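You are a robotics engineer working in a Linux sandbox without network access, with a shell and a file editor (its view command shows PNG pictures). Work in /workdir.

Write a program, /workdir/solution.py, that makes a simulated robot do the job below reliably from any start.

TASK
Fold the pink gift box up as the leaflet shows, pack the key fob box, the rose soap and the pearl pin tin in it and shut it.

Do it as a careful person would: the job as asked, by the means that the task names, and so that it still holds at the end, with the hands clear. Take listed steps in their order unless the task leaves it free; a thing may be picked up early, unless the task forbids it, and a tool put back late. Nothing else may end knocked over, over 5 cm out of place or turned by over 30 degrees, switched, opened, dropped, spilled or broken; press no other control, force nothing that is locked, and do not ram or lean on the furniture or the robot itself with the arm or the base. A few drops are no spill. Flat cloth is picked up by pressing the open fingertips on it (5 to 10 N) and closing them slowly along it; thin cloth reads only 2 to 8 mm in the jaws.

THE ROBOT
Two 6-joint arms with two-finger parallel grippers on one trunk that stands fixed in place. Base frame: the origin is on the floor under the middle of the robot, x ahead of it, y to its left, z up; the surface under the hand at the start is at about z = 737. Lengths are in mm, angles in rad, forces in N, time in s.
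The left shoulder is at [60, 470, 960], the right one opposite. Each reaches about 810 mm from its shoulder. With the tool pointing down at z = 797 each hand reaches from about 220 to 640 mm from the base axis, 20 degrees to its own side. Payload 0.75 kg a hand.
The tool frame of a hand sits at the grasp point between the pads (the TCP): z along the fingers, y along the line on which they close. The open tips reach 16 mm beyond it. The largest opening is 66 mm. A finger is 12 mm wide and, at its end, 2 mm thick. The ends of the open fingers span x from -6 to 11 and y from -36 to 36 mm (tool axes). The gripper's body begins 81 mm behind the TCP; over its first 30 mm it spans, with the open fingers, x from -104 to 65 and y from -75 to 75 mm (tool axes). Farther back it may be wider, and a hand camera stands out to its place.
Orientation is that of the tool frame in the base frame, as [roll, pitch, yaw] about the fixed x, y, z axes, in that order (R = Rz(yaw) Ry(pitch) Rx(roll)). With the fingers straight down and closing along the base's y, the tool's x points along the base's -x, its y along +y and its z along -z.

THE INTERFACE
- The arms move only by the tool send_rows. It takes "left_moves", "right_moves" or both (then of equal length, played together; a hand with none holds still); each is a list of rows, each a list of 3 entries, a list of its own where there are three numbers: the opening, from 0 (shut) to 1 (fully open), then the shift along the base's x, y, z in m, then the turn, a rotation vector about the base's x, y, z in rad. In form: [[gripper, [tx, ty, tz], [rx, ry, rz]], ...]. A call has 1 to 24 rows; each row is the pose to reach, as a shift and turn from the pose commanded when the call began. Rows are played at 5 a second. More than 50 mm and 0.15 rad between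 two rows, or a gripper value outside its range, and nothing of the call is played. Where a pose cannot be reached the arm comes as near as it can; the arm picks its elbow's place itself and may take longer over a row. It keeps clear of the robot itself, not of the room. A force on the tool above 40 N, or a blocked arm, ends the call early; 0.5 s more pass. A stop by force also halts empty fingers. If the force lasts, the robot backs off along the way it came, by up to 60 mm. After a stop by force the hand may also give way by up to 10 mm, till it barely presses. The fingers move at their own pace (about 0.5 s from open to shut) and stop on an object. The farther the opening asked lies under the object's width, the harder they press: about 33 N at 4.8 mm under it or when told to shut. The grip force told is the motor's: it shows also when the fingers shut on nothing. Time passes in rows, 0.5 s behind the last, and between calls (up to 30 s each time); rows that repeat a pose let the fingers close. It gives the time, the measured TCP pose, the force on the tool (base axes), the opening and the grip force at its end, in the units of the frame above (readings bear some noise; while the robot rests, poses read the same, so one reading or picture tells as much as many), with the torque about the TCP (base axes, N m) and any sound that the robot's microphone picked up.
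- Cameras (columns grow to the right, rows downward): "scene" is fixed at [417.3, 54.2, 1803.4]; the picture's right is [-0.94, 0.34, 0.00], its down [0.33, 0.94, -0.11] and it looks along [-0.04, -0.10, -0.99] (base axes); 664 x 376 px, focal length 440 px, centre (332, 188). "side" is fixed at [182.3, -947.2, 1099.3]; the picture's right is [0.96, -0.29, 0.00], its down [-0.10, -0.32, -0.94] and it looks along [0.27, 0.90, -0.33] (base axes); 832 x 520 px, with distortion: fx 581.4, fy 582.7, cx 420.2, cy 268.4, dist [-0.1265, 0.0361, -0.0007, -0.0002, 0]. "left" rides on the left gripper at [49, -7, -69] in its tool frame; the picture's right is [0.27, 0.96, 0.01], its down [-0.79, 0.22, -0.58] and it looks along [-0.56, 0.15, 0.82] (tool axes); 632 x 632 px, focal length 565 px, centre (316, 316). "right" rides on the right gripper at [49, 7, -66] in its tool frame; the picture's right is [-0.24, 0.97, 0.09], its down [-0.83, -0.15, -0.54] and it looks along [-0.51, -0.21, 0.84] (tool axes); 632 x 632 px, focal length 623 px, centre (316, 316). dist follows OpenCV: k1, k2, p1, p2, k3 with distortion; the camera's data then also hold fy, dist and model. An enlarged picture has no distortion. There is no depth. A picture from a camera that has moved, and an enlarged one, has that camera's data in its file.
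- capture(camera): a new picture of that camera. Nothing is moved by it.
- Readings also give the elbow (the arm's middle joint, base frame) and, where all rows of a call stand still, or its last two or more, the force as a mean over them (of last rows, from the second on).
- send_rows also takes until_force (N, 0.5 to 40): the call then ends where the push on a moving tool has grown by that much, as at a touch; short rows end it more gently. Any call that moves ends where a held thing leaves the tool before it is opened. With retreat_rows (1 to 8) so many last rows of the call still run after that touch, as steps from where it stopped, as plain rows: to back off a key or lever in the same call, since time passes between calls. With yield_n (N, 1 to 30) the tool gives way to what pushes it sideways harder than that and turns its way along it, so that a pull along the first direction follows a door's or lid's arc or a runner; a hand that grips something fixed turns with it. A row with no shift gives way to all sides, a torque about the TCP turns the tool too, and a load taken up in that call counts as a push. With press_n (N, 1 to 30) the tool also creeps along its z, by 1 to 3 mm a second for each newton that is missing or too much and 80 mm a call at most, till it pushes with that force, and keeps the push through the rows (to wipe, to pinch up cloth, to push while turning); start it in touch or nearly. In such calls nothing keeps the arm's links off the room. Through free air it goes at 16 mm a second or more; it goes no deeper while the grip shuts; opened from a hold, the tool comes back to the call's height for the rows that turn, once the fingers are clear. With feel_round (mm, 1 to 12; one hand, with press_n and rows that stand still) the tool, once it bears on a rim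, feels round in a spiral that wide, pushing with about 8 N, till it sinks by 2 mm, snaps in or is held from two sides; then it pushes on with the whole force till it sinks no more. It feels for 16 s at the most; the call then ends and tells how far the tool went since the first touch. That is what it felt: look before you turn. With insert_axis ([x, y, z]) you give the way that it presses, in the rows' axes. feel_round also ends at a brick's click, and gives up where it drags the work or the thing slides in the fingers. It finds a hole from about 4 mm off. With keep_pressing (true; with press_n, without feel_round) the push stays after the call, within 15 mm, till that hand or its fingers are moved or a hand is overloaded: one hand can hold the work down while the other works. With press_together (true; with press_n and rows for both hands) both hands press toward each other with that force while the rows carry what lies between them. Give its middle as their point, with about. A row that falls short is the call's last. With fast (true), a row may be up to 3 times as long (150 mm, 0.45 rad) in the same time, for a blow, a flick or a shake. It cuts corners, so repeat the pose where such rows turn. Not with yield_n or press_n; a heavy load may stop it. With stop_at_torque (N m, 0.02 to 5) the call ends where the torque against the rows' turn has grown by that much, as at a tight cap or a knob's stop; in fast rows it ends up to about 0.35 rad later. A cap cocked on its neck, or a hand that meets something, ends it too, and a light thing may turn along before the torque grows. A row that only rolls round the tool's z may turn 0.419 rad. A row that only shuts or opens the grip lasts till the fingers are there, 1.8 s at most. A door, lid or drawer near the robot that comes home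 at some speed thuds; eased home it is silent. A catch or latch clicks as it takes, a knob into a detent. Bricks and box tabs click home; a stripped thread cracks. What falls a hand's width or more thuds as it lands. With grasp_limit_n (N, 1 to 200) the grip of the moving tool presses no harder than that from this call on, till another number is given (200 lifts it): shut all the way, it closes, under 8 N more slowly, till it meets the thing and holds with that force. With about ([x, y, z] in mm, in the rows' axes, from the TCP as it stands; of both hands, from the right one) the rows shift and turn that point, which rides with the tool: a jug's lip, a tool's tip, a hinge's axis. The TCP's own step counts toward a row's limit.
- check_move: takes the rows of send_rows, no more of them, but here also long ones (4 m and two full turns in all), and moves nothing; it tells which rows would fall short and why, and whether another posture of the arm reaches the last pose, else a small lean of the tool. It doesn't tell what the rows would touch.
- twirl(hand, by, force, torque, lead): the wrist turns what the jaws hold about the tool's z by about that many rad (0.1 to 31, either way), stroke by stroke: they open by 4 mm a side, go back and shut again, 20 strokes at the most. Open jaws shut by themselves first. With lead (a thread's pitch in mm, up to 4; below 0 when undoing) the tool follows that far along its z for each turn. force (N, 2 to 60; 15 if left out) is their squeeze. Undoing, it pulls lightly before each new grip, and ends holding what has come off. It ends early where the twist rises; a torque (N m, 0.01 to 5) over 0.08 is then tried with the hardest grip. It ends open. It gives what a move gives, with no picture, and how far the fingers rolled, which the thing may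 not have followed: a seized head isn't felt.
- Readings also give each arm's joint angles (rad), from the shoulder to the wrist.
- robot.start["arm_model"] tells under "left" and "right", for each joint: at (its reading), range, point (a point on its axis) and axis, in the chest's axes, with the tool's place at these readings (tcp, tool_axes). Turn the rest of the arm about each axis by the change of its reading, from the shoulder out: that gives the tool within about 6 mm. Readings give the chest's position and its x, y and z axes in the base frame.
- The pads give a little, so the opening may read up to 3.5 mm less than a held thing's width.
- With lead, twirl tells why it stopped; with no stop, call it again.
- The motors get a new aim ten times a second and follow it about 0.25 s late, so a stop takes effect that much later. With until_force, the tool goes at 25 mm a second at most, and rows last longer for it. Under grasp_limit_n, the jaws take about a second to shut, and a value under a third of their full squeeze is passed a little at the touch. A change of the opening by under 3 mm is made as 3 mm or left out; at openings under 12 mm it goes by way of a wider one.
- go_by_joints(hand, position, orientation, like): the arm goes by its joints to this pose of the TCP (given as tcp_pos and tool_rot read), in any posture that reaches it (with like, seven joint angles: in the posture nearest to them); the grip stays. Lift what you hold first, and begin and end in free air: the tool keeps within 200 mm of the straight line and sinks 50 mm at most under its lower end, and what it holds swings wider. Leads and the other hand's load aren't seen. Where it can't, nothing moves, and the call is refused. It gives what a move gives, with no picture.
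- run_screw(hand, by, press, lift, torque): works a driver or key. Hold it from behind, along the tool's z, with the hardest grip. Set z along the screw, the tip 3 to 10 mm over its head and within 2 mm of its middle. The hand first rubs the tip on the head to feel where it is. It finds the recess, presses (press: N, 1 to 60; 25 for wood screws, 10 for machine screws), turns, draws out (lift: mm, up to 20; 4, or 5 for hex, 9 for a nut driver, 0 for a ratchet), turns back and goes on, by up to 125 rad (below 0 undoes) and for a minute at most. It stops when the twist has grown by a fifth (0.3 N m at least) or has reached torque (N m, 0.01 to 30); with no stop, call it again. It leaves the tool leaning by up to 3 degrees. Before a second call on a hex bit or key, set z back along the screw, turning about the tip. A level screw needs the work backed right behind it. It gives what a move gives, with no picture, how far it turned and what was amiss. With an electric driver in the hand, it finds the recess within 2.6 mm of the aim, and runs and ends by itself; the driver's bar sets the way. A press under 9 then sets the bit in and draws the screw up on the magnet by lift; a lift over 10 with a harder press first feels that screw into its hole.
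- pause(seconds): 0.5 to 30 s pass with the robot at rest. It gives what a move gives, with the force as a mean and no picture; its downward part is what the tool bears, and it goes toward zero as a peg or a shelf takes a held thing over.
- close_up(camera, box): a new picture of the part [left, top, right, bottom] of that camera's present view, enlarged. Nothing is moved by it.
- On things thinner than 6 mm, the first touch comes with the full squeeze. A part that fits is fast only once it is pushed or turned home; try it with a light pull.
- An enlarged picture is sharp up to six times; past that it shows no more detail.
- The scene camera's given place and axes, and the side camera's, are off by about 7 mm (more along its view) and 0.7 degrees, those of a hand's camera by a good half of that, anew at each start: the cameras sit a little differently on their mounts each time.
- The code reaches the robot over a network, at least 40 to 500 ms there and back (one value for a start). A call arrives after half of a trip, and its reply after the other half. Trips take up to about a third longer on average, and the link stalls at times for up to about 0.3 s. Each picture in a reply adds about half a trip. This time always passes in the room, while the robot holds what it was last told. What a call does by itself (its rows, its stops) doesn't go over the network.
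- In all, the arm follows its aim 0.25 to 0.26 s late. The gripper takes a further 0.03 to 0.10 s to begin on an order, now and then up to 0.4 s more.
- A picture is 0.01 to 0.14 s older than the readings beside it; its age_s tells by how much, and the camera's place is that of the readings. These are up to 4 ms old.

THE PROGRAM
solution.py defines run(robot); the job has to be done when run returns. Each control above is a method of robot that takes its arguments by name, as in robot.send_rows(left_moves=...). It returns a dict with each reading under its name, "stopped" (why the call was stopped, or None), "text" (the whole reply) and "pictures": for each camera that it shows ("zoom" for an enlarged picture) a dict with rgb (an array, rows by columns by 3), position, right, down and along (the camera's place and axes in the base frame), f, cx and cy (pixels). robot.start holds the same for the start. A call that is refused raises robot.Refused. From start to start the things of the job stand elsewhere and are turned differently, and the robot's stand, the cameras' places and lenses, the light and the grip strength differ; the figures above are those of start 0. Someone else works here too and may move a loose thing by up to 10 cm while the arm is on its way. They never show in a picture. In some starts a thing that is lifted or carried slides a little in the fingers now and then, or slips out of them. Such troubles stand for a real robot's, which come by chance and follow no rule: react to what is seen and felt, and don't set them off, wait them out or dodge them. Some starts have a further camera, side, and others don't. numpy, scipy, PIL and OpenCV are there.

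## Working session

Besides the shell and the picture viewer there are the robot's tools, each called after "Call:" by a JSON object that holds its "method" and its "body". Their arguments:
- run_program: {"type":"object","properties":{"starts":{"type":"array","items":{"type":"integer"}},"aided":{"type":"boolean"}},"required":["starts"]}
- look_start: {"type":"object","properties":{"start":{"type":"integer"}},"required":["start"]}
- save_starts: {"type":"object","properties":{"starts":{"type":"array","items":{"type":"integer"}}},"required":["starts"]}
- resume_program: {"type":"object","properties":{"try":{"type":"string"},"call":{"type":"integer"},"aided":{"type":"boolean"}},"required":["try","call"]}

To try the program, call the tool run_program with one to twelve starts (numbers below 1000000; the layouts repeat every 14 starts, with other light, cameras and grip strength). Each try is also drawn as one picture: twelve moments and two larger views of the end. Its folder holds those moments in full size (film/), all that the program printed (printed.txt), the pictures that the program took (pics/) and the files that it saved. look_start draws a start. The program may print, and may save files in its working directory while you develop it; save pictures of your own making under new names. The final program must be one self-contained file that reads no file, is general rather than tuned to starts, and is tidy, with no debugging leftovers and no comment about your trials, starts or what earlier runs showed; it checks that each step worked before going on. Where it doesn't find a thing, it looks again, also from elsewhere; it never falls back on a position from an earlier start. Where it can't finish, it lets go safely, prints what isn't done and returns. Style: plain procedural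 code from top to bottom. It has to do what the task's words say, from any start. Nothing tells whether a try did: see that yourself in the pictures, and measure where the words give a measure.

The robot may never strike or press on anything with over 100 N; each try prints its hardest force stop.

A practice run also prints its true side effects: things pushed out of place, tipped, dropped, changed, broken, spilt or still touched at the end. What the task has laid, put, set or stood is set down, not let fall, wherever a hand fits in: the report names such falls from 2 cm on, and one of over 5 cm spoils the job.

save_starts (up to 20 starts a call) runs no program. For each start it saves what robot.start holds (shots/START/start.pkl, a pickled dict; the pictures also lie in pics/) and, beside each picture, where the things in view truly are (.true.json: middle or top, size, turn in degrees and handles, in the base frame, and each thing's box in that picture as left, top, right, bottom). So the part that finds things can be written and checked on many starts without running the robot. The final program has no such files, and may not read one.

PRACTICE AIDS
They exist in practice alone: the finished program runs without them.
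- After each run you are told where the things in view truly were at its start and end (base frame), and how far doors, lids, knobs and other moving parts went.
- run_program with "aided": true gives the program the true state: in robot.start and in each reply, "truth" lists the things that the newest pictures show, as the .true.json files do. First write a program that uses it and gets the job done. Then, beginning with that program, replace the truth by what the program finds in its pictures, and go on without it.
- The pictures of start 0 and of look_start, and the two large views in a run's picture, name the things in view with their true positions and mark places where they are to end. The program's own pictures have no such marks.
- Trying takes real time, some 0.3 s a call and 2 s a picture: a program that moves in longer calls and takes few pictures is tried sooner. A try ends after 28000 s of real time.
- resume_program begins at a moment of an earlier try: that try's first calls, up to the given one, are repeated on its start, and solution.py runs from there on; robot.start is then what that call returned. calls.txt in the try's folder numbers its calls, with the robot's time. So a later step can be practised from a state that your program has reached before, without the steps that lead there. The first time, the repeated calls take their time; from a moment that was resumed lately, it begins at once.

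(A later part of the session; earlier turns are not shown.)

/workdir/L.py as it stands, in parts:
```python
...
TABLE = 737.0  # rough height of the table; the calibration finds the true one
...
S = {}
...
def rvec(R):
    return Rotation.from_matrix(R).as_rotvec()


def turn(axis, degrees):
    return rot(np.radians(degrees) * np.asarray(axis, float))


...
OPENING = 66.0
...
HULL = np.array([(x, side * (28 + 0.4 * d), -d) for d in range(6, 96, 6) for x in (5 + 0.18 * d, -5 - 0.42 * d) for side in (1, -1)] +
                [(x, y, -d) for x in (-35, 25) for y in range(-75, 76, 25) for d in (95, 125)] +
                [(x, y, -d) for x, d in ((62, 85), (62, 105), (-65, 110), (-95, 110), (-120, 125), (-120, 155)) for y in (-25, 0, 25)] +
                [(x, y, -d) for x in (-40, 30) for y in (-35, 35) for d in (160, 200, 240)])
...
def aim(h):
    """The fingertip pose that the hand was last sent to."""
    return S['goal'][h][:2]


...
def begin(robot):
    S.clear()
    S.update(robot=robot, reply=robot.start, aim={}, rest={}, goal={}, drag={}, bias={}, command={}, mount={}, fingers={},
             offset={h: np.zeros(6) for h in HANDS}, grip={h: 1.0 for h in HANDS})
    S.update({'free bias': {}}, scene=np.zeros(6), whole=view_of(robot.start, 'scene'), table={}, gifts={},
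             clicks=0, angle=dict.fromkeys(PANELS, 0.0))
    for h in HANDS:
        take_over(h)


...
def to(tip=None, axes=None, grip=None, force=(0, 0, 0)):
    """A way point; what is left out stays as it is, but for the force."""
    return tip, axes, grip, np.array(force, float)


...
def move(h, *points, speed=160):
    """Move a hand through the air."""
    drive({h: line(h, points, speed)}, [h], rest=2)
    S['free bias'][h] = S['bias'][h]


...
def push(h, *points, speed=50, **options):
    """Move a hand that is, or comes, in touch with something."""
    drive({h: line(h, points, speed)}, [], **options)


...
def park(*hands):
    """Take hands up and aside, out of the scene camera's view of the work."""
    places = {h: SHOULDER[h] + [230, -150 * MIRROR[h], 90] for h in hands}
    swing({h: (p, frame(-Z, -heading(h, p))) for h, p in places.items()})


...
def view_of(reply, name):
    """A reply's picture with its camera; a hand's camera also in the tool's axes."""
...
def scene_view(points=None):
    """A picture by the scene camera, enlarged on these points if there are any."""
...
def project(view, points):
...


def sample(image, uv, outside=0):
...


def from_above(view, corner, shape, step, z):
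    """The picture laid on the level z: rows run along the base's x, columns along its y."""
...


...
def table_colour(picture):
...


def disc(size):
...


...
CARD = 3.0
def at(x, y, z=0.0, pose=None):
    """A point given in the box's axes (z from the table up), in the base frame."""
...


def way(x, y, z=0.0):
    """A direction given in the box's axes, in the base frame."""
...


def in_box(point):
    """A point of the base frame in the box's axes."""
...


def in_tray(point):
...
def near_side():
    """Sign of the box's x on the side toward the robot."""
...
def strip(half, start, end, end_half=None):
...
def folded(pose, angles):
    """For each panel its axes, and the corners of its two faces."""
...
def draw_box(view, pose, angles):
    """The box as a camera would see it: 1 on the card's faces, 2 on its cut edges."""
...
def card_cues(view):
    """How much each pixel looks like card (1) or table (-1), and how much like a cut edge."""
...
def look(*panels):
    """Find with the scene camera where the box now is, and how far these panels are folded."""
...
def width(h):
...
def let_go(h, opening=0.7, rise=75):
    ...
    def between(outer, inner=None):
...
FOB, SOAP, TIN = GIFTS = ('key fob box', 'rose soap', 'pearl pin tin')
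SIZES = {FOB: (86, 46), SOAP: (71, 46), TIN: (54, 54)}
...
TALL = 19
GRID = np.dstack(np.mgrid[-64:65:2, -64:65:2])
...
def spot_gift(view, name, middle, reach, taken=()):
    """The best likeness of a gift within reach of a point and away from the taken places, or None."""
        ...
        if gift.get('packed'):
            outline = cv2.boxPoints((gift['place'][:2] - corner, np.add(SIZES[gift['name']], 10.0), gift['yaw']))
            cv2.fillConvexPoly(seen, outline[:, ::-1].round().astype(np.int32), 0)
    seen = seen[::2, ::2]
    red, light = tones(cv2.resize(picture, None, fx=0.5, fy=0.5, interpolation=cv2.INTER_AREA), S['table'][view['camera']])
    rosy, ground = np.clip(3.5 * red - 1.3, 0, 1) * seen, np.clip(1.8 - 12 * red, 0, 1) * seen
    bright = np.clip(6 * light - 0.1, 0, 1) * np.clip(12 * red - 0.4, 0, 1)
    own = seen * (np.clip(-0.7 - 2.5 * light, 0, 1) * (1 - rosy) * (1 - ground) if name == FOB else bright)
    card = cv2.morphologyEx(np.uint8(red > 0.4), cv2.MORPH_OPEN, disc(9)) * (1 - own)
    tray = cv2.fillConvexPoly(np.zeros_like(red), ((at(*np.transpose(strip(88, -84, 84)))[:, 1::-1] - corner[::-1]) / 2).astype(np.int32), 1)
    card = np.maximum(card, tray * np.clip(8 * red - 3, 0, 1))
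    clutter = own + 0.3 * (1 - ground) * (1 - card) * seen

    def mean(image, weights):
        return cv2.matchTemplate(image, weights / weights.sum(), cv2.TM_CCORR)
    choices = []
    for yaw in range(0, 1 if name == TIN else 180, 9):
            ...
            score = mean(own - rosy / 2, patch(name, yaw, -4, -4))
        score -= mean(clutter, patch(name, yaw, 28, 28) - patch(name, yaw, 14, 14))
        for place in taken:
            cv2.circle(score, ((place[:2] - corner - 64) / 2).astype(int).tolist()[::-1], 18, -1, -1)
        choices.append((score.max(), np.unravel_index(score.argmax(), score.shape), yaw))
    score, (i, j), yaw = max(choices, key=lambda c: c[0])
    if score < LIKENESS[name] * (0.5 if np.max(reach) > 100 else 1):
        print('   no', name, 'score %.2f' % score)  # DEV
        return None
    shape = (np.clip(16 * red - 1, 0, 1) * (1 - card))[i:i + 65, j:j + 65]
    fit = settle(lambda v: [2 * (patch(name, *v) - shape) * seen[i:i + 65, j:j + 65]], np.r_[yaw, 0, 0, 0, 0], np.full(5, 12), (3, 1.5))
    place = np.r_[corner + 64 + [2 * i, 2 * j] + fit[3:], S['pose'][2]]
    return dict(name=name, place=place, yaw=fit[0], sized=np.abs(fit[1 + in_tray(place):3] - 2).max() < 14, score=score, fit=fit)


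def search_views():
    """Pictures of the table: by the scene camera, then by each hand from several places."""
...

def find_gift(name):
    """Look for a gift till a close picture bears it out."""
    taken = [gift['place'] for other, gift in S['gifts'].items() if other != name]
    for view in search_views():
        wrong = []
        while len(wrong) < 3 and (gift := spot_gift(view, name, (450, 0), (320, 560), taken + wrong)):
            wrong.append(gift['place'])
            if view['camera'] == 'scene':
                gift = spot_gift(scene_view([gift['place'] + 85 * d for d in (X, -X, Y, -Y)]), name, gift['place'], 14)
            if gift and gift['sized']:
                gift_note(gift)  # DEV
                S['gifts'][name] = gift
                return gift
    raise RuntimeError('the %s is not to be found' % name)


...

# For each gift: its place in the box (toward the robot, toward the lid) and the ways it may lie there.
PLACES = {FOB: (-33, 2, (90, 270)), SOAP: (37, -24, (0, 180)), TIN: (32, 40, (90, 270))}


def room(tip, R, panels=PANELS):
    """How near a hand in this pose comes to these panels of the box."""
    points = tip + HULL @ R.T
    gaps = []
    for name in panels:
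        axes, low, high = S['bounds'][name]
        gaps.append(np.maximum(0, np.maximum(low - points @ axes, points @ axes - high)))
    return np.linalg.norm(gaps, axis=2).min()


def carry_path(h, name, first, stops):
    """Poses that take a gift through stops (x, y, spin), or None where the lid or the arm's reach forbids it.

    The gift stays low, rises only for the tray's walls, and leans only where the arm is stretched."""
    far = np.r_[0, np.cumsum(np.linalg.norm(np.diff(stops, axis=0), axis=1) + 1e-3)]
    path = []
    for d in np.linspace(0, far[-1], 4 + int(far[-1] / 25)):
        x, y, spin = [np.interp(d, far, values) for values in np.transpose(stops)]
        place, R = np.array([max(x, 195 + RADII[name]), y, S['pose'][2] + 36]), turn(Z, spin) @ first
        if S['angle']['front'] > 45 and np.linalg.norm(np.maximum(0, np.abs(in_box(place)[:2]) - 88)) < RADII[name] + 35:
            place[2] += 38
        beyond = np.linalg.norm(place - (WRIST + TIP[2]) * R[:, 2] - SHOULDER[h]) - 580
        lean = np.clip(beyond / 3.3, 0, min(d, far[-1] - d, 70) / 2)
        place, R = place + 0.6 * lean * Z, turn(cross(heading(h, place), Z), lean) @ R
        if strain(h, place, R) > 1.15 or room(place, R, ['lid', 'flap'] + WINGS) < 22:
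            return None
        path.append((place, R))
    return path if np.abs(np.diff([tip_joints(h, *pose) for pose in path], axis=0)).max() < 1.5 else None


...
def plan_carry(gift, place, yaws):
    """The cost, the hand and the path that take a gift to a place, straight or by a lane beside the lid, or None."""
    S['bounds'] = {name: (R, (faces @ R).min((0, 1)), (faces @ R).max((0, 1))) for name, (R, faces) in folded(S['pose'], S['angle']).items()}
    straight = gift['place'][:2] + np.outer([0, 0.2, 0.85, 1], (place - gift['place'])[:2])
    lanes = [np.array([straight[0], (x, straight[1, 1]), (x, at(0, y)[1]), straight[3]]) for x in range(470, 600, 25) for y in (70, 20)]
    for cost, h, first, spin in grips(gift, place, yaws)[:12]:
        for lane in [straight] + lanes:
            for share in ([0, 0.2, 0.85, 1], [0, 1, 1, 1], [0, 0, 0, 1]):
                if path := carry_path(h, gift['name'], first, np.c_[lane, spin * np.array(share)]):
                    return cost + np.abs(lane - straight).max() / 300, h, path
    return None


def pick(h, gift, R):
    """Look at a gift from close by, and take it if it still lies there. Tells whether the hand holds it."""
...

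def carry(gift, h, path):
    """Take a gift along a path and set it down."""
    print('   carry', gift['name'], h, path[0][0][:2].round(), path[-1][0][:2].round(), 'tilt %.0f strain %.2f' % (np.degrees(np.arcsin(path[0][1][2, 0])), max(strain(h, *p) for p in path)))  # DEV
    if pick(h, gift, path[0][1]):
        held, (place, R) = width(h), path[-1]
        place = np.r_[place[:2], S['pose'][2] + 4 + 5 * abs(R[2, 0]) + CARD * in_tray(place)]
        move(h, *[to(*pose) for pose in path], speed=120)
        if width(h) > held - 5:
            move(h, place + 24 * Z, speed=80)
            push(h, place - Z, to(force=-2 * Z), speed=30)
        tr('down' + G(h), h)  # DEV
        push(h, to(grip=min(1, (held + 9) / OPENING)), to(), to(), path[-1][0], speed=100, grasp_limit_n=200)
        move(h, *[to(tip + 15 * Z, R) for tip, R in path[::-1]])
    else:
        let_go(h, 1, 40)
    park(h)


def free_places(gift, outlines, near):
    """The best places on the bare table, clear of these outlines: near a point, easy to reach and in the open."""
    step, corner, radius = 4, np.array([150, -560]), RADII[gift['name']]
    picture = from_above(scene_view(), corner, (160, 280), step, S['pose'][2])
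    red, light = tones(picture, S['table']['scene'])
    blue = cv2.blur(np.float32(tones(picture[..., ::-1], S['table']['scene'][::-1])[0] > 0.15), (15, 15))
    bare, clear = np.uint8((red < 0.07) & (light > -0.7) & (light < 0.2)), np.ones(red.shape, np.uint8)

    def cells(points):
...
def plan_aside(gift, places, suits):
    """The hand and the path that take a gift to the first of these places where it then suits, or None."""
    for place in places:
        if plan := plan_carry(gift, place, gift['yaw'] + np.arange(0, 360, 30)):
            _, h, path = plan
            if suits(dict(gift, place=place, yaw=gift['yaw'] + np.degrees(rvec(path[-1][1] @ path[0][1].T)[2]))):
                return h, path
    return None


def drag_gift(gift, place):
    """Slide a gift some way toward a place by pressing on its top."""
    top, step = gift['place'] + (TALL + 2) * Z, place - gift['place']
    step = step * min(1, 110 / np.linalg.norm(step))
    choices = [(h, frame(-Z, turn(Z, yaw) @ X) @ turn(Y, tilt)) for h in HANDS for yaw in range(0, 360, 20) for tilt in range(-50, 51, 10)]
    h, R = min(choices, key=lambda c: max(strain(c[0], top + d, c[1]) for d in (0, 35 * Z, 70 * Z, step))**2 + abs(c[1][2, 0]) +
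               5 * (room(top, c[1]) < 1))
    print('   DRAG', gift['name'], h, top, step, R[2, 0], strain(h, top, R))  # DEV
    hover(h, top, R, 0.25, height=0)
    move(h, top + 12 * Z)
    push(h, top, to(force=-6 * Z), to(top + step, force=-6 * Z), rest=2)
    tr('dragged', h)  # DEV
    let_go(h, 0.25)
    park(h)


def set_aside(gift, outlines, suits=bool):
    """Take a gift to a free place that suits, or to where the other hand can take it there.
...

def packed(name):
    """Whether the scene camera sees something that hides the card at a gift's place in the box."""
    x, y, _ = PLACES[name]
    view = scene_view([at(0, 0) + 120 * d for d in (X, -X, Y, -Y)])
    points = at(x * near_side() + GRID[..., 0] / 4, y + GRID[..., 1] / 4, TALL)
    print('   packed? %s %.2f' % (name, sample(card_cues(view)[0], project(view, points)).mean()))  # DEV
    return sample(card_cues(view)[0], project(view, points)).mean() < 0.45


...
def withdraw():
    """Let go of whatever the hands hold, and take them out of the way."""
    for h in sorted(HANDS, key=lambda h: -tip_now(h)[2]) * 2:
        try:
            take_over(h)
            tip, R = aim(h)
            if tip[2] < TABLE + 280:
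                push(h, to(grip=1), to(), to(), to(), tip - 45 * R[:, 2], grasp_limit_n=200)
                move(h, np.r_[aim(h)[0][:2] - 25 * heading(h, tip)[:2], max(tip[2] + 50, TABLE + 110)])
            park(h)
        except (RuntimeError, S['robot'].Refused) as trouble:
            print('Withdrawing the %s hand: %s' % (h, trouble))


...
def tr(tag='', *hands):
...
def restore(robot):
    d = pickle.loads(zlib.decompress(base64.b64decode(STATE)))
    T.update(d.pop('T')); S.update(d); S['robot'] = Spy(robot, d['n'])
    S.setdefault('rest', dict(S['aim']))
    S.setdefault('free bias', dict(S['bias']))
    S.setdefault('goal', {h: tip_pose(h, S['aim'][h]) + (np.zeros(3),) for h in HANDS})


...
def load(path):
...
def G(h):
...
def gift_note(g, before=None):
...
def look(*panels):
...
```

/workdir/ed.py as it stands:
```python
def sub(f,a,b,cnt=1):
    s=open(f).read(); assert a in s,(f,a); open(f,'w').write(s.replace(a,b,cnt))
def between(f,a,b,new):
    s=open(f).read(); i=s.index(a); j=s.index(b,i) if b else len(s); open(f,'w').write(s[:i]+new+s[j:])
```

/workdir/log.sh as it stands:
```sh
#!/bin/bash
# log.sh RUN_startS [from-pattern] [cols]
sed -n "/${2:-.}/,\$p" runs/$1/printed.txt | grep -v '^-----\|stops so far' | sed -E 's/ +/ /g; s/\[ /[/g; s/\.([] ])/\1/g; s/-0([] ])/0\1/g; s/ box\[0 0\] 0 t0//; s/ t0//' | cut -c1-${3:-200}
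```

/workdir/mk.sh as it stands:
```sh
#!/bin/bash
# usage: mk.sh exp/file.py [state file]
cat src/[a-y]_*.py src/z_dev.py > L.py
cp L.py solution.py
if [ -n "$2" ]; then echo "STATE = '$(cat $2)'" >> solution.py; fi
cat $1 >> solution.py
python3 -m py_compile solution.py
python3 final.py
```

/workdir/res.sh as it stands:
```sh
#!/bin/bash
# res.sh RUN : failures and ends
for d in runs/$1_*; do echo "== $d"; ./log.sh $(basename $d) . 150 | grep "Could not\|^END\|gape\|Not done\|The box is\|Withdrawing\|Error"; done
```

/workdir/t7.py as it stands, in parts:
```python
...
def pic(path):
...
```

```bash
cd /workdir; sed -n '/^def from_above/,/^$/p' src/c_see.py; cat > e.py <<'EOF'
from ed import *
f='src/h_gift.py'
between(f,"    card = cv2.morphologyEx(np.uint8(red > 0.4)","\n    def mean","""    card = from_above(dict(view, rgb=draw_box(view, S['pose'], S['angle'])), corner, red.shape, 2, level).clip(0, 1) * np.clip(8 * red - 3, 0, 1)
    clutter = own + 0.3 * (1 - ground) * (1 - card) * seen
""")
sub(f,"    shape = (np.clip(16","    card = np.maximum(card, cv2.morphologyEx(np.uint8(red > 0.4), cv2.MORPH_OPEN, disc(9)) * (1 - own))\n    shape = (np.clip(16")
between(f,"def find_gift",None,'''def spot_closely(name, place, reach):
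    """A gift near a place, as an enlarged picture shows it, or None."""
    return spot_gift(scene_view([place + 85 * d for d in (X, -X, Y, -Y)]), name, place, reach)


def likenesses(name):
    """Close looks at what may be a gift: first where it last was, then wherever a picture suggests it."""
    if name in S['gifts']:
        yield spot_closely(name, S['gifts'][name]['place'], 14)
    taken = [gift['place'] for other, gift in S['gifts'].items() if other != name]
    for view in search_views():
        wrong = []
        while len(wrong) < 3 and (gift := spot_gift(view, name, (450, 0), (320, 560), taken + wrong)):
            wrong.append(gift['place'])
            yield spot_closely(name, gift['place'], 14) if view['camera'] == 'scene' else gift


def find_gift(name):
    """Look for a gift till a close picture bears it out."""
    for gift in likenesses(name):
        if gift and gift['sized']:
            gift_note(gift)  # DEV
            S['gifts'][name] = gift
            return gift
    raise RuntimeError('the %s is not to be found' % name)
''')
f='src/h_pack.py'
between(f,"def room","def carry_path",'''def home(name):
    return at(PLACES[name][0] * near_side(), PLACES[name][1])


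def list_obstacles(moved):
    """Note the axes and the extent of the box's panels and of the gifts that stay."""
    solids = folded(S['pose'], S['angle'])
    for name in set(GIFTS) - {moved}:
        R, half = turn(Z, S['gifts'][name]['yaw']), np.r_[np.divide(SIZES[name], 2), TALL]
        solids[name] = R, S['gifts'][name]['place'] + np.array([[R @ half, -R @ half]])
    S['bounds'] = {name: (R, (corners @ R).min((0, 1)), (corners @ R).max((0, 1))) for name, (R, corners) in solids.items()}


def room(tip, R, names=None):
    """How near a hand in this pose comes to the obstacles, or to those named."""
    points = tip + HULL @ R.T
    gaps = []
    for name in names or S['bounds']:
        axes, low, high = S['bounds'][name]
        gaps.append(np.maximum(0, np.maximum(low - points @ axes, points @ axes - high)))
    return np.linalg.norm(gaps, axis=2).min()


''')
between(f,"    S['bounds'] = {name: (R, (faces @ R)","    straight =","    list_obstacles(gift['name'])\n")
between(f,"    if pick(h, gift, path[0][1]):","def free_places",'''    if pick(h, gift, path[0][1]):
        held, S['carrier'] = width(h), h
        move(h, *[to(*pose) for pose in path], speed=120)
        if in_tray(path[-1][0]) and S['clicks']:
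            path = follow_box(path)
        place, R = path[-1]
        if width(h) > held - 5:
            gift.update(laid(gift, path))
            move(h, gift['place'] + 32 * Z, speed=80)
            push(h, gift['place'] + (3 + 5 * abs(R[2, 0]) + CARD * in_tray(place)) * Z, to(force=-2 * Z), speed=30)
        tr('down' + G(h), h)  # DEV
        S['carrier'] = None
        push(h, to(grip=min(1, (held + 9) / OPENING)), to(), to(), place, speed=100, grasp_limit_n=200)
        move(h, *[to(tip + 15 * Z, R) for tip, R in path[::-1]])
    else:
        let_go(h, 1, 40)
    park(h)


''')
sub(f,"def carry(gift",'''def laid(gift, path):
    """The gift as it lies after it is taken along a path."""
    return dict(gift, place=np.r_[path[-1][0][:2], S['pose'][2]], yaw=gift['yaw'] + np.degrees(rvec(path[-1][1] @ path[0][1].T)[2]))


def follow_box(path):
    """Look whether the box is still there. Gives the path, moved along with the box if it is not."""
    before, spots = S['pose'], [in_box(tip) for tip, _ in path]
    look()
    if np.linalg.norm(S['pose'] - before) < 12:
        S['pose'] = before
    return [(at(*spot), turn(Z, S['pose'][3] - before[3]) @ R) for spot, (_, R) in zip(spots, path)]


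def carry(gift''')
sub(f,"            move(h, gift['place'] + 32 * Z, speed=80)","            move(h, to(place, R), gift['place'] + 32 * Z, speed=80)")
between(f,"            _, h, path = plan\n","    return None\n\n\ndef drag","""            if suits(laid(gift, plan[1])):
                return plan
""")
sub(f,"return cost + np.abs(lane - straight).max() / 300, h, path","return h, path")
sub(f,"The cost, the hand and the path that","The hand and the path that")
sub(f,"for cost, h, first, spin in grips","for _, h, first, spin in grips")
between(f,"def packed(name)",None,'''def covered(place):
    """Whether the scene camera sees something that hides the card at a place in the box."""
    view = scene_view([at(0, 0) + 120 * d for d in (X, -X, Y, -Y)])
    points = place + GRID @ [X, Y] / 4 + TALL * Z
    return sample(card_cues(view)[0], project(view, points)).mean() < 0.45


def at_home(gift):
    askew = (gift['yaw'] - S['pose'][3] - PLACES[gift['name']][2] + 90) % 180 - 90
    return np.linalg.norm(gift['place'] - home(gift['name'])) < 12 and (abs(askew) < 12 or gift['name'] == TIN)


def plan_packing(gift):
    return plan_carry(gift, home(gift['name']), S['pose'][3] + PLACES[gift['name']][2] + np.array([0, 180]))


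def pack(name):
    """Put a gift at its place in the box, by way of a handier place on the table if need be."""
    for tries in range(6):
        look()
        for other in GIFTS[:GIFTS.index(name)]:
            S['gifts'][other]['place'] = home(other)
        gift = S['gifts'][name]
        if not (at_home(gift) and covered(home(name))):
            gift = find_gift(name)
        if at_home(gift) or tries > 2 and in_tray(gift['place']):
            gift['packed'] = True
            return
        if plan := plan_packing(gift):
            carry(gift, *plan)
        elif in_tray(gift['place']):
            drag_gift(gift, home(name))
        else:
            set_aside(gift, [at(*np.transpose(strip(150, -150, 260)))], plan_packing)
    raise RuntimeError('the %s is not in the box' % name)
''')
sub(f,"and the ways it may lie there.","and how it is turned there.")
sub(f,"PLACES = {FOB: (-33, 2, (90, 270)), SOAP: (37, -24, (0, 180)), TIN: (32, 40, (90, 270))}","PLACES = {FOB: (-33, 2, 90), SOAP: (37, -24, 0), TIN: (32, 40, 90)}")
sub(f,"top, step = gift['place'] + (TALL + 2) * Z","top, step = gift['place'] + (TALL + 2 + CARD * in_tray(gift['place'])) * Z")
sub('src/b_arm.py',"clicks=0,","clicks=0, carrier=None,")
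f='src/j_run.py'
sub(f,"""            if tip[2] < TABLE + 280:
""","""            if S['carrier'] == h:
                S['carrier'] = None
                push(h, np.r_[tip[:2], S['pose'][2] + 8], speed=30)
                tip = aim(h)[0]
            if tip[2] < TABLE + 280:
""")
sub(f,'Let go of whatever the hands hold, and take them out of the way.','Set down or let go of whatever the hands hold, and take them out of the way.')
sub('src/z_dev.py',"    S.setdefault('free bias'","    S.setdefault('carrier', None)\n    S.setdefault('free bias'")
EOF
python3 e.py; ./mk.sh exp/m1.py; python3 t8.py 084_start15 084_start16 084_start20 082_start9; cat > t4.py <<'EOF'
from L import *
import json,glob,time
from multiprocessing import Pool
def one(s):
    tt={}
    for f in glob.glob('shots/%d/pics/*.true.json'%s):
        for t in json.load(open(f))['things']: tt[t['name']]=t
    v=view_of(pickle.load(open('shots/%d/start.pkl'%s,'rb')),'scene'); b=tt['pink gift box']; S['pose']=np.r_[b['centre'][:2],737,b['yaw']]; S['table']={'scene':table_colour(v['rgb'])}
    S['gifts']={}; S['angle']={}
    out=[]; taken=[]
    for g in (SOAP,TIN,FOB):
        f=spot_gift(v,g,(450,0),(320,560),taken)
        p=f['place']; taken.append(p)
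        out+=[f['score'],np.linalg.norm(p[:2]-tt[g]['centre'][:2])]
    return out
r=np.array(Pool(4).map(one,range(40))); print(r.min(0).round(2),r.max(0).round(2))
EOF
python3 t4.py
```

```text
def from_above(view, corner, shape, step, z):
    """The picture laid on the level z: rows run along the base's x, columns along its y."""
    x, y = np.meshgrid(corner[0] + step * np.arange(shape[0]), corner[1] + step * np.arange(shape[1]), indexing='ij')
    return sample(view['rgb'], project(view, np.dstack([x, y, np.full(x.shape, z)])))

[0.1 1.7 0.4 2.  0.4 2.2] [   1.2  478.     1.  1052.4    1.   495. ]Traceback (most recent call last):
  File "/workdir/t8.py", line 9, in <module>
    for m in GIFTS[:k]: S['gifts'][m].update(packed=True,yaw=S['pose'][3]+PLACES[m][2][0])
                                                                          ~~~~~~~~~~~~^^^
TypeError: 'int' object is not subscriptable
```

```bash
cd /workdir; sed -i 's/PLACES\[m\]\[2\]\[0\]/PLACES[m][2]/' t8.py; python3 t8.py 084_start15 084_start16 084_start20 082_start9; cat >> t4.py <<'EOF'
for s,x in enumerate(r):
    if x[1::2].max()>40: print(s,x.round(2))
EOF
python3 t4.py; grep -n "def sample" -A4 src/c_see.py
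```

```text
084_start15 | 0.71 [ 1. -1.] [4. 3.] y89 | 0.99 [ 1. -1.] [-16.   2.] y-3 | 0.91 [ 1. -6.] [-1. -1.] y0
084_start16 | 0.74 [ 1. -5.] [-3.  2.] y89 | 0.80 [ 3. -1.] [-6.  2.] y-1 | 0.68 [-0. -4.] [-2. -1.] y-0
084_start20 | 0.52 [ 1. -0.] [10.  8.] y91 | 0.74 [ 0. -1.] [-17.   0.] y-1 | 0.66 [ 0. -6.] [2. 2.] y0
082_start9 | 0.54 [-4.  1.] [-4. -2.] y90 | 1.06 [-4.  2.] [-13.   5.] y1 | 0.88 [-3. -3.] [ 5. 11.] y1
[0.1 1.7 0.4 2.  0.4 2.2] [   1.2  478.     1.  1052.4    1.   495. ]
0 [  0.1 478.    1.    9.2   0.6 151. ]
7 [  1.1   7.7   1.    8.6   0.6 495. ]
9 [   1.    15.1    0.5 1052.4    0.7  147.4]
11 [ 0.8 17.9  0.6 44.8  0.9 20.5]
14 [  0.9   5.9   0.9   8.2   0.7 409.5]
15 [  0.6   9.2   0.9   9.5   0.6 314.9]
16 [  1.1   8.8   0.8   8.3   0.6 384.7]
17 [  1.2  10.3   1.   22.6   0.7 187.2]
21 [  0.3  21.7   0.8   8.3   0.4 138.9]
26 [ 1.1 11.3  1.   9.8  0.7 56.5]
27 [  0.8   4.7   1.    9.2   0.6 391.2]
28 [  0.4  10.7   1.   11.    0.7 205.4]
33 [  1.   15.8   1.   14.8   0.7 160.2]
35 [  0.6   3.7   0.9   6.    0.7 398.6]
36 [  0.5 236.8   0.4 218.3   0.7  23.4]
47:def sample(image, uv, outside=0):
48-    uv = np.clip(uv, -9e3, 9e3).astype(np.float32)
49-    return cv2.remap(image, uv[..., 0], uv[..., 1], cv2.INTER_LINEAR, borderValue=outside)
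50-
51-
```

```bash
cd /workdir; cat > t4.py <<'EOF'
from t7 import *
import glob,io,contextlib
from multiprocessing import Pool
def one(d):
    load(d+'/cal.state')
    if 'whole' not in S or len(S.get('gifts',{}))<3: return ''
    v=pic(sorted(glob.glob(d+'/pics/*_scene.png'))[2]); out=d[5:]
    for g in (SOAP,TIN,FOB):
        with contextlib.redirect_stdout(io.StringIO()):
            f=spot_gift(v,g,(450,0),(320,560),[x['place'] for n,x in S['gifts'].items() if n!=g])
            w=spot_gift(v,g,(450,0),(320,560),[x['place'] for n,x in S['gifts'].items()])
        out+=' | %.2f %2.0f next %.2f'%(f['score'],np.linalg.norm(f['place']-S['gifts'][g]['place']),w['score'] if w else 0)
    return out
print('\n'.join(Pool(4).map(one,sorted(glob.glob('runs/08[24]_*')))))
EOF
python3 t4.py
```

```text
082_start0 | 0.82  0 next 0.00 | 0.80  0 next 0.37 | 0.96  0 next 0.41
082_start12 | 0.40  2 next 0.00 | 0.97  1 next 0.37 | 0.98  2 next 0.42
082_start3 | 0.93  1 next 0.11 | 0.99  1 next 0.33 | 0.89  1 next 0.41
082_start7 | 1.14  1 next 0.14 | 0.96  1 next 0.37 | 0.86  0 next 0.36
082_start8 | 1.16  1 next 0.20 | 0.96  1 next 0.43 | 0.94  2 next 0.42
082_start9 | 0.84  1 next 0.00 | 1.00  0 next 0.52 | 0.54 464 next 0.54
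084_start15 | 0.62  1 next 0.00 | 0.91  0 next 0.37 | 0.93  0 next 0.49
084_start16 | 0.98  1 next 0.00 | 0.76  0 next 0.68 | 0.93  1 next 0.45
084_start19 | 0.68  2 next 0.00 | 0.93  0 next 0.49 | 0.89  1 next 0.43
084_start20 | 0.75  1 next 0.00 | 0.71  1 next 0.38 | 0.99  1 next 0.49
084_start24 | 0.89  1 next 0.14 | 0.77  1 next 0.37 | 1.00  2 next 0.47
084_start25 | 0.57  0 next 0.00 | 0.87  0 next 0.39 | 0.98  1 next 0.46
084_start27 | 0.81  1 next 0.23 | 1.00  1 next 0.37 | 0.89  2 next 0.37
084_start32 | 0.56  2 next 0.00 | 0.63 759 next 0.63 | 0.98  2 next 0.43
```

```bash
cd /workdir; cat > e.py <<'EOF'
from ed import *
f='src/h_gift.py'
sub(f,""".clip(0, 1) * np.clip(8 * red - 3, 0, 1)
    clutter = own + 0.3 * (1 - ground) * (1 - card) * seen
""","""
    card = (card > 0) * np.clip(8 * red - 3, 1 - seen, 1)
    clutter = own + 0.3 * (1 - ground) * (1 - card)
""")
EOF
python3 e.py; cat > exp/f1.py <<'EOF'

FAULT = {}
plain_move = move
def move(h, *points, **k):
    if S.get('carrier') == h and len(points) > 3 and S['clicks'] and in_tray(points[-1][0]):
        FAULT['n'] = FAULT.get('n', 0) + 1
        if FAULT['n'] % 2:
            cut = int(len(points) * FAULT['rng'].uniform(0.6, 0.97))
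            plain_move(h, *points[:cut], **k); tr('INJECTED SLIP', h)
            push(h, to(grip=1), to(), to(), to(), to(grip=0), rest=6)
            points = points[cut:]
    plain_move(h, *points, **k)
plain_begin = dev_begin
def dev_begin(robot):
    FAULT['rng'] = np.random.default_rng(int(abs(robot.start['left_tcp_pos'][0]) * 10))
    plain_begin(robot)
EOF
cat exp/f1.py exp/m1.py > exp/f1m.py; ./mk.sh exp/f1m.py; python3 t4.py | grep "start9\|start32\|start16"
```

```text
082_start9 | 0.84  1 next 0.00 | 1.00  0 next 0.49 | 0.54 464 next 0.54
084_start16 | 0.98  1 next 0.00 | 0.76  0 next 0.68 | 0.93  1 next 0.39
084_start32 | 0.56  2 next 0.00 | 0.63 759 next 0.63 | 0.98  2 next 0.40
```

Call:
{"method": "run_program", "body": {"starts": [25,27,28,37], "aided": true}}

```text
start 25: the program ran to its end; ended at 1418 s after 736 calls; force stops 0; side effects: order fob was dropped, not set down; key fob box was let fall 7 cm into its place; pearl pin tin was let fall 3 cm into its place; picture: runs/087_start25/film.png
truly, at the start (base frame, mm): pink gift box middle [351.0, -132.0, 734.0], turned -169.0 degrees; key fob box middle [556.0, 201.0, 742.0], turned -82.0 degrees; pink gift box inside top [352.0, -134.0, 736.0], turned -169.0 degrees; rose soap middle [275.0, 159.0, 743.0], turned -108.0 degrees; pearl pin tin middle [547.0, -18.0, 743.0], turned -163.0 degrees; pink gift box inner wall middle [320.0, 33.0, 734.0], turned to -0.0 degrees (shut 90.0, open 0.0); pink gift box wall top middle [325.0, 4.0, 734.0], turned to -0.0 degrees (shut 90.0, open 0.0); pink gift box left front ear middle [442.0, -5.0, 734.0], turned to -0.0 degrees (shut 90.0, open 0.0); pink gift box front wall middle [331.0, -26.0, 734.0], turned to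 -0.0 degrees (shut 90.0, open 0.0); pink gift box right front ear middle [220.0, -48.0, 734.0], turned to -0.0 degrees (shut 90.0, open 0.0); pink gift box right side middle [240.0, -153.0, 734.0], turned to -0.0 degrees (shut 90.0, open 0.0); pink gift box right back ear middle [261.0, -259.0, 734.0], turned to 0.0 degrees (shut 90.0, open 0.0); pink gift box back wall middle [372.0, -238.0, 734.0], turned to -0.0 degrees (shut 90.0, open 0.0); pink gift box left side middle [462.0, -110.0, 734.0], turned to -0.0 degrees (shut 90.0, open 0.0); pink gift box left back ear middle [483.0, -216.0, 734.0], turned to 0.0 degrees (shut 90.0, open 0.0); pink gift box right lid wing middle [291.0, -362.0, 734.0], turned to 0.0 degrees (shut 90.0, open 0.0)
truly, at the end (base frame, mm): pink gift box middle [359.0, 9.0, 734.0], turned -179.0 degrees; key fob box middle [409.0, 18.0, 745.0], turned -89.0 degrees; pink gift box inside top [359.0, 7.0, 736.0], turned -179.0 degrees; rose soap middle [320.0, 33.0, 746.0], turned 0.0 degrees; pearl pin tin middle [338.0, 0.0, 760.0], turned -176.0 degrees; grey plug middle [253.0, -655.0, 739.0], turned -7.0 degrees; pink gift box lid flap middle [362.0, -233.0, 882.0], turned to 58.8 degrees (shut 90.0, open 0.0)
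truly, parts that move: pink gift box inner wall turns from 90 (shut) to 0 (open) degrees: -0 at the start, -0 to 136.2 on the way, 104.2 at the end; pink gift box wall top turns from 90 (shut) to 0 (open) degrees: -0 at the start, -21.1 to 80.3 on the way, 74.8 at the end; pink gift box left front ear turns from 90 (shut) to 0 (open) degrees: -0 at the start, -57.7 to 156.2 on the way, 89.6 at the end; pink gift box front wall turns from 90 (shut) to 0 (open) degrees: -0 at the start, -2.8 to 91.3 on the way, 89.7 at the end; pink gift box right front ear turns from 90 (shut) to 0 (open) degrees: -0 at the start, -71.2 to 156.7 on the way, 89.6 at the end; pink gift box right side turns from 90 (shut) to 0 (open) degrees: -0 at the start, -0 to 161.7 on the way, 89.7 at the end; pink gift box right back ear turns from 90 (shut) to 0 (open) degrees: 0 at the start, -71.4 to 158.4 on the way, 85.6 at the end; pink gift box back wall turns from 90 (shut) to 0 (open) degrees: -0 at the start, -1.5 to 39 on the way, 36.6 at the end
                                                                                                                                                                                                                                                                                                                                                                                                                                                                                                                                                                                                                                                                                                                                                                                                                                                                                                                                                                                                                                                                                                                                                                                                                                                                                                                                                                                                            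                                                                                                                                                                                                                                                                                                                                                                                                                                                                                                                                                                                                                                                                                                                                                                                                                                                                                                                                                                                                                                                                                                                                                                                      .

start 27: the program ran to its end; ended at 1202 s after 581 calls; force stops 0; side effects: order soap was dropped, not set down; rose soap was let fall 6 cm into its place; picture: runs/087_start27/film.png
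truly, at the start (base frame, mm): pink gift box middle [465.0, -59.0, 737.0], turned -176.0 degrees; key fob box middle [577.0, 200.0, 745.0], turned 102.0 degrees; pink gift box inside top [466.0, -60.0, 738.0], turned -176.0 degrees; rose soap middle [476.0, 221.0, 745.0], turned 178.0 degrees; pearl pin tin middle [267.0, 47.0, 745.0], turned -42.0 degrees; pink gift box right side middle [353.0, -66.0, 737.0], turned to -0.0 degrees (shut 90.0, open 0.0); pink gift box right front ear middle [346.0, 42.0, 737.0], turned to -0.0 degrees (shut 90.0, open 0.0); pink gift box inner wall middle [455.0, 109.0, 737.0], turned to -0.0 degrees (shut 90.0, open 0.0); pink gift box right back ear middle [359.0, -173.0, 737.0], turned to 0.0 degrees (shut 90.0, open 0.0); pink gift box wall top middle [457.0, 79.0, 737.0], turned to -0.0 degrees (shut 90.0, open 0.0); pink gift box front wall middle [459.0, 49.0, 737.0], turned to -0.0 degrees (shut 90.0, open 0.0); pink gift box back wall middle [472.0, -167.0, 737.0], turned to -0.0 degrees (shut 90.0, open 0.0); pink gift box right lid wing middle [377.0, -279.0, 737.0], turned to 0.0 degrees (shut 90.0, open 0.0); pink gift box left front ear middle [572.0, 56.0, 737.0], turned to -0.0 degrees (shut 90.0, open 0.0); pink gift box lid middle [479.0, -270.0, 737.0], turned to 0.0 degrees (shut 90.0, open 0.0); pink gift box left side middle [578.0, -52.0, 737.0], turned to -0.0 degrees (shut 90.0, open 0.0)
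truly, at the end (base frame, mm): pink gift box middle [346.0, 17.0, 737.0], turned -177.0 degrees; key fob box middle [380.0, 11.0, 748.0], turned 93.0 degrees; pink gift box inside top [347.0, 15.0, 738.0], turned -177.0 degrees; rose soap middle [356.0, 154.0, 745.0], turned -178.0 degrees; pearl pin tin middle [277.0, 215.0, 745.0], turned -33.0 degrees; grey plug middle [384.0, -682.0, 741.0], turned 6.0 degrees; pink gift box lid flap middle [360.0, -225.0, 884.0], turned to 60.3 degrees (shut 90.0, open 0.0)
truly, parts that move: pink gift box right side turns from 90 (shut) to 0 (open) degrees: -0 at the start, -0 to 153.5 on the way, 89.4 at the end; pink gift box right front ear turns from 90 (shut) to 0 (open) degrees: -0 at the start, -44 to 159.2 on the way, 89.6 at the end; pink gift box inner wall turns from 90 (shut) to 0 (open) degrees: -0 at the start, -0 to 132.1 on the way, 102.7 at the end; pink gift box right back ear turns from 90 (shut) to 0 (open) degrees: 0 at the start, -44 to 153.9 on the way, 85.4 at the end; pink gift box wall top turns from 90 (shut) to 0 (open) degrees: -0 at the start, -0.1 to 80.2 on the way, 76.3 at the end; pink gift box front wall turns from 90 (shut) to 0 (open) degrees: -0 at the start, -2.6 to 90.6 on the way, 89.6 at the end; pink gift box back wall turns from 90 (shut) to 0 (open) degrees: -0 at the start, -2 to 39.7 on the way, 37.9 at the end; pink gift box right lid wing turns from 90 (shut) to 0 (open) degrees: 0 at the start, 0 to 153.3 on the way, 88.5 at the end
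                                                                                                                                                                                                                                                                                                                                                                                                                                                                                                                                                                                                                                                                                                                                                                                                                                                                                                                                                                                                                                                                                                                                                                                                                                                                                                                                                                                                                                                                                                                                                                                                                                                                                                                                                                                                                                                                                                                                                                                                                                                                                                                                                                                                                                                                                                                                                                                                                                                                                                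                                                                                                  .

start 28: the program ran to its end; ended at 1325 s after 622 calls; force stops 0; side effects: pearl pin tin was let fall 4 cm into its place; picture: runs/087_start28/film.png
truly, at the start (base frame, mm): pink gift box middle [371.0, -136.0, 738.0], turned 165.0 degrees; key fob box middle [333.0, 129.0, 747.0], turned -150.0 degrees; pink gift box inside top [371.0, -138.0, 740.0], turned 165.0 degrees; rose soap middle [409.0, 252.0, 747.0], turned 127.0 degrees; pearl pin tin middle [434.0, 153.0, 746.0], turned -42.0 degrees; pink gift box back wall middle [343.0, -241.0, 738.0], turned to -0.0 degrees (shut 90.0, open 0.0); pink gift box left side middle [480.0, -166.0, 738.0], turned to -0.0 degrees (shut 90.0, open 0.0); pink gift box left back ear middle [452.0, -269.0, 738.0], turned to 0.0 degrees (shut 90.0, open 0.0); pink gift box right side middle [262.0, -106.0, 738.0], turned to -0.0 degrees (shut 90.0, open 0.0); pink gift box inner wall middle [415.0, 26.0, 738.0], turned to -0.0 degrees (shut 90.0, open 0.0); pink gift box right back ear middle [234.0, -210.0, 738.0], turned to 0.0 degrees (shut 90.0, open 0.0); pink gift box front wall middle [399.0, -32.0, 738.0], turned to -0.0 degrees (shut 90.0, open 0.0); pink gift box wall top middle [407.0, -3.0, 738.0], turned to -0.0 degrees (shut 90.0, open 0.0); pink gift box lid middle [316.0, -340.0, 738.0], turned to 0.0 degrees (shut 90.0, open 0.0); pink gift box left front ear middle [508.0, -62.0, 738.0], turned to -0.0 degrees (shut 90.0, open 0.0); pink gift box right front ear middle [290.0, -3.0, 738.0], turned to -0.0 degrees (shut 90.0, open 0.0)
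truly, at the end (base frame, mm): pink gift box middle [355.0, 8.0, 738.0], turned 179.0 degrees; key fob box middle [388.0, -5.0, 750.0], turned -91.0 degrees; pink gift box inside top [355.0, 6.0, 740.0], turned 179.0 degrees; rose soap middle [318.0, 31.0, 750.0], turned 180.0 degrees; pearl pin tin middle [349.0, 6.0, 769.0], turned -60.0 degrees; grey plug middle [363.0, -670.0, 743.0], turned -1.0 degrees; pink gift box lid flap middle [353.0, -232.0, 885.0], turned to 57.3 degrees (shut 90.0, open 0.0)
truly, parts that move: pink gift box back wall turns from 90 (shut) to 0 (open) degrees: -0 at the start, -1.9 to 28.5 on the way, 26.7 at the end; pink gift box left side turns from 90 (shut) to 0 (open) degrees: -0 at the start, -0 to 162.3 on the way, 89.7 at the end; pink gift box left back ear turns from 90 (shut) to 0 (open) degrees: 0 at the start, -74.4 to 155 on the way, 84.5 at the end; pink gift box right side turns from 90 (shut) to 0 (open) degrees: -0 at the start, -0 to 159.6 on the way, 90 at the end; pink gift box inner wall turns from 90 (shut) to 0 (open) degrees: -0 at the start, -0 to 131.1 on the way, 103.7 at the end; pink gift box right back ear turns from 90 (shut) to 0 (open) degrees: 0 at the start, -65.7 to 155.4 on the way, 85.1 at the end; pink gift box front wall turns from 90 (shut) to 0 (open) degrees: -0 at the start, -5.3 to 90.6 on the way, 89.7 at the end; pink gift box wall top turns from 90 (shut) to 0 (open) degrees: -0 at the start, -0.1 to 79.6 on the way, 75.3 at the end
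                                                                                                                                                                                                                                                                                                                                                                                                                                                                                                                                                                                                                                                                                                                                                                                                                                                                                                                                                                                                                                                                                                                                                                                                                                                                                                                                                                                                                                                                                                                                                                                                                                                                                                                                                                                                                                                                                                                                                                                                                                                                                                                                                                                                                                                                                                                                                                                                                                                                                                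                                                                                                  .

start 37: the program ran to its end; ended at 2318 s after 831 calls; force stops 0; side effects: none; picture: runs/087_start37/film.png
truly, at the start (base frame, mm): pink gift box middle [404.0, -90.0, 733.0], turned 17.0 degrees; key fob box middle [476.0, 358.0, 741.0], turned -176.0 degrees; pink gift box inside top [404.0, -88.0, 735.0], turned 17.0 degrees; rose soap middle [387.0, 352.0, 742.0], turned -89.0 degrees; pearl pin tin middle [265.0, 401.0, 741.0], turned 35.0 degrees; pink gift box left back ear middle [264.0, -21.0, 733.0], turned to 0.0 degrees (shut 90.0, open 0.0); pink gift box back wall middle [372.0, 13.0, 733.0], turned to -0.0 degrees (shut 90.0, open 0.0); pink gift box left lid wing middle [242.0, 84.0, 733.0], turned to 0.0 degrees (shut 90.0, open 0.0); pink gift box left side middle [296.0, -124.0, 733.0], turned to -0.0 degrees (shut 90.0, open 0.0); pink gift box lid middle [341.0, 112.0, 733.0], turned to 0.0 degrees (shut 90.0, open 0.0); pink gift box right back ear middle [480.0, 47.0, 733.0], turned to 0.0 degrees (shut 90.0, open 0.0); pink gift box lid flap middle [311.0, 205.0, 733.0], turned to 0.0 degrees (shut 90.0, open 0.0); pink gift box right lid wing middle [438.0, 146.0, 733.0], turned to 0.0 degrees (shut 90.0, open 0.0); pink gift box left front ear middle [329.0, -226.0, 733.0], turned to -0.0 degrees (shut 90.0, open 0.0); pink gift box right side middle [512.0, -56.0, 733.0], turned to -0.0 degrees (shut 90.0, open 0.0); pink gift box front wall middle [437.0, -193.0, 733.0], turned to -0.0 degrees (shut 90.0, open 0.0)
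truly, at the end (base frame, mm): pink gift box middle [273.0, 1.0, 733.0], turned 1.0 degrees; key fob box middle [210.0, -32.0, 744.0], turned -89.0 degrees; pink gift box inside top [273.0, 3.0, 735.0], turned 1.0 degrees; rose soap middle [268.0, -11.0, 745.0], turned 4.0 degrees; pearl pin tin middle [394.0, 447.0, 741.0], turned 24.0 degrees; grey plug middle [340.0, -465.0, 738.0], turned 1.0 degrees; pink gift box lid flap middle [270.0, 242.0, 877.0], turned to 61.1 degrees (shut 90.0, open 0.0)
truly, parts that move: pink gift box left back ear turns from 90 (shut) to 0 (open) degrees: 0 at the start, -38 to 154 on the way, 84.2 at the end; pink gift box back wall turns from 90 (shut) to 0 (open) degrees: -0 at the start, -1.9 to 23.9 on the way, 22.4 at the end; pink gift box left lid wing turns from 90 (shut) to 0 (open) degrees: 0 at the start, 0 to 148.1 on the way, 85.4 at the end; pink gift box left side turns from 90 (shut) to 0 (open) degrees: -0 at the start, -0 to 152.1 on the way, 89.5 at the end; pink gift box lid turns from 90 (shut) to 0 (open) degrees: 0 at the start, -2.2 to 53.4 on the way, 19.2 at the end; pink gift box right back ear turns from 90 (shut) to 0 (open) degrees: 0 at the start, -55.3 to 155.8 on the way, 84.4 at the end; pink gift box lid flap turns from 90 (shut) to 0 (open) degrees: 0 at the start, -23.6 to 110.8 on the way, 61.1 at the end; pink gift box right lid wing turns from 90 (shut) to 0 (open) degrees: 0 at the start, 0 to 156.7 on the way, 90.5 at the end
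                                                                                                                                                                                                                                                                                                                                                                                                                                                                                                                                                                                                                                                                                                                                                                                                                                                                                                                                                                                                                                                                                                                                                                                                                                                                                                                                                                                                                                                                                                                                                                                                                                                                                                                                                                                                                                                                                                                                                                                                                                                                                                                                                                                                                                                                                                                                                                                                                                                                                                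                                                                                                  .
```

```bash
cd /workdir; ./res.sh 087
```

```text
== runs/087_start25
Could not lock the front wall: the tabs do not click
Could not pack the pearl pin tin: the pearl pin tin is not to be found
Could not pack the pearl pin tin: the pearl pin tin is not to be found
Could not pack the pearl pin tin: the pearl pin tin is not to be found
Could not pack the pearl pin tin: the pearl pin tin is not to be found
END ['soap'] fails 5 {'send_rows': 1174, 'capture': 29, 'close_up': 53} 60
== runs/087_start27
Could not pack the rose soap: the rose soap is not to be found
Could not pack the rose soap: the rose soap is not to be found
Could not pack the rose soap: the rose soap is not to be found
Could not pack the rose soap: the rose soap is not to be found
END ['fob'] fails 4 {'send_rows': 966, 'capture': 30, 'close_up': 46} 61
== runs/087_start28
Could not pack the pearl pin tin: the pearl pin tin is not to be found
Could not pack the pearl pin tin: the pearl pin tin is not to be found
Could not pack the pearl pin tin: the pearl pin tin is not to be found
Could not pack the pearl pin tin: the pearl pin tin is not to be found
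END ['soap'] fails 4 {'send_rows': 1017, 'capture': 38, 'close_up': 58} 57
== runs/087_start37
Could not lift the sides: the flap does not come up
Could not pack the key fob box: a pose is out of reach
Could not pack the pearl pin tin: the pearl pin tin is not in the box
Could not pack the pearl pin tin: the pearl pin tin is not in the box
Could not pack the pearl pin tin: the pearl pin tin is not in the box
Could not pack the pearl pin tin: the pearl pin tin is not in the box
END ['soap'] fails 6 {'send_rows': 1399, 'capture': 156, 'close_up': 81} 632
```

```bash
cd /workdir; ./mk.sh exp/m1.py; cp final_solution.py solution.py; grep -c "INJECT\|FAULT\|truth" solution.py; for s in 25 27 28; do echo == $s; ./log.sh 087_start$s "SAVED lid" 130 | grep -v "LOOK" | sed '/^Could not/q' | cut -c1-130 | tail -22; done
```

```text
0
== 25
SAVED soap call 603
 pearl pin tin score 0.83 at [462 239] fit [-4 -4]
 carry pearl pin tin left [462 239] [328 -34] tilt -10 strain 0.30
 pearl pin tin score 0.77 at [461 234] fit [-2 -2] moved [-0.2 -4.2] 0
[611] held 0.0/17 bw=37 box[1 -1] 1 | l [-96.9 -230.8 2.6] e[3.5 -2.5 -2.2] F[3 -2 1]
 no pearl pin tin score 0.00
 pearl pin tin score 0.85 at [370 201] fit [-4 -4]
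 carry pearl pin tin left [370 201] [328 -34] tilt -10 strain 0.30
 pearl pin tin score 0.88 at [367 196] fit [-3 -1] moved [-2.5 -5.3] -0
[624] held 48.3/12 box[1 -1] 1 | l [-4.7 -189.2 5.8] e[1.3 0.5 1 ] F[0 0 1]
[625] INJECTED SLIP box[1 -1] 1 | l [22.9 4.6 71.3] e[-2.3 3.7 -2.7] F[4 -6 0]
[628] down 0.0/10 box[1 -1] 1 | l [32 42.2 74.7] e[0 2.2 0.7] F[4 -7 1]
 no pearl pin tin score 0.00
 no pearl pin tin score 0.24
 no pearl pin tin score 0.32
 no pearl pin tin score 0.28
 no pearl pin tin score 0.00
 no pearl pin tin score 0.00
 no pearl pin tin score 0.18
[652] FAILED box[1 -1] 1 | l [72.1 -609.8 314.4] e[0.7 3.8 -2.3] F[1 1 0] | r [65.6 621.2 313 ] e[-3.9 -5.3 -3.8] F[0 -1 -1]
[('pack', 1624), ('find_gift', 1375)]
Could not pack the pearl pin tin: the pearl pin tin is not to be found
== 27
 carry key fob box left [411 312] [387 12] tilt 0 strain 0.51
 key fob box score 0.80 at [411 315] fit [2 -1] moved [-0.1 2.9] 1
[452] held 41.2/11 box[0 -2] 0 | l [-68.1 -300.8 2.8] e[1.2 -1.5 -1.2] F[1 -1 2]
[456] down 41.2/12 box[0 -2] 0 | l [-32.9 1.5 4.4] e[0.1 -0.5 -1.6] F[0 0 3]
SAVED fob call 462
 rose soap score 0.90 at [487 240] fit [1 1]
 carry rose soap left [487 240] [316 35] tilt 0 strain 0.00
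 rose soap score 1.09 at [490 240] fit [2 0] moved [2.8 0.2] -0
[470] held 42.4/12 box[0 -2] 0 | l [-145.8 -221.1 3.2] e[0 -0.3 -0.8] F[6 -4 2]
[471] INJECTED SLIP box[0 -2] 0 | l [-16.7 -80.6 74.9] e[1.7 4 0.9] F[5 -5 -1]
[474] down 0.0/26 box[0 -2] 0 | l [38.3 -22.4 74.4] e[1.3 1.6 0.4] F[3 -6 0]
 no rose soap score 0.00
 no rose soap score 0.01
 no rose soap score 0.01
 no rose soap score 0.01
 no rose soap score 0.00
 no rose soap score 0.00
 no rose soap score 0.00
 no rose soap score 0.06
[497] FAILED box[0 -2] 0 | l [36.7 -612.1 311.9] e[-1.4 -3 -2.5] F[2 2 -1] | r [86.6 635.1 311.7] e[-3.9 5.4 -2.7] F[3 -2 -3]
[('pack', 1624), ('find_gift', 1375)]
Could not pack the rose soap: the rose soap is not to be found
== 28
 rose soap score 1.13 at [364 212] fit [8 8]
 carry rose soap left [364 212] [324 28] tilt 0 strain 0.05
 rose soap score 0.84 at [366 213] fit [11 6] moved [2.4 0.9] 0
[494] held 49.0/12 box[1 0] -1 | l [-0.4 -212.1 2.5] e[0.6 -2.4 -1.5] F[-2 0 2]
[498] down 49.0/13 box[1 0] -1 | l [36.6 -24.8 5.4] e[-0.4 -0.8 -0.6] F[0 -2 8]
SAVED soap call 503
 pearl pin tin score 0.97 at [492 213] fit [-1 -2]
 carry pearl pin tin left [492 213] [327 -32] tilt -10 strain 0.27
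 pearl pin tin score 0.94 at [495 208] fit [0 0] moved [3.1 -5.6] 0
[511] held 50.8/13 box[1 -1] -1 | l [-128.6 -204.2 3.7] e[1.4 0.3 -1.2] F[5 -1 2]
[512] INJECTED SLIP box[1 -1] -1 | l [5.8 6.7 75.2] e[-3.5 2.4 1.2] F[5 -6 1]
[515] down 0.0/17 box[1 -1] -1 | l [30.1 40.4 74.6] e[-1.9 0.4 0.6] F[5 -7 0]
 no pearl pin tin score 0.00
 no pearl pin tin score 0.33
 no pearl pin tin score 0.29
 no pearl pin tin score 0.20
 no pearl pin tin score 0.00
 no pearl pin tin score 0.00
 no pearl pin tin score 0.18
[538] FAILED box[1 -1] -1 | l [77.8 -610.6 306 ] e[-8.3 0.7 -5.7] F[-1 -2 0] | r [50.9 625.9 309 ] e[-3.3 -2.4 -2.6] F[1 -1 -1]
[('pack', 1624), ('find_gift', 1375)]
Could not pack the pearl pin tin: the pearl pin tin is not to be found
```

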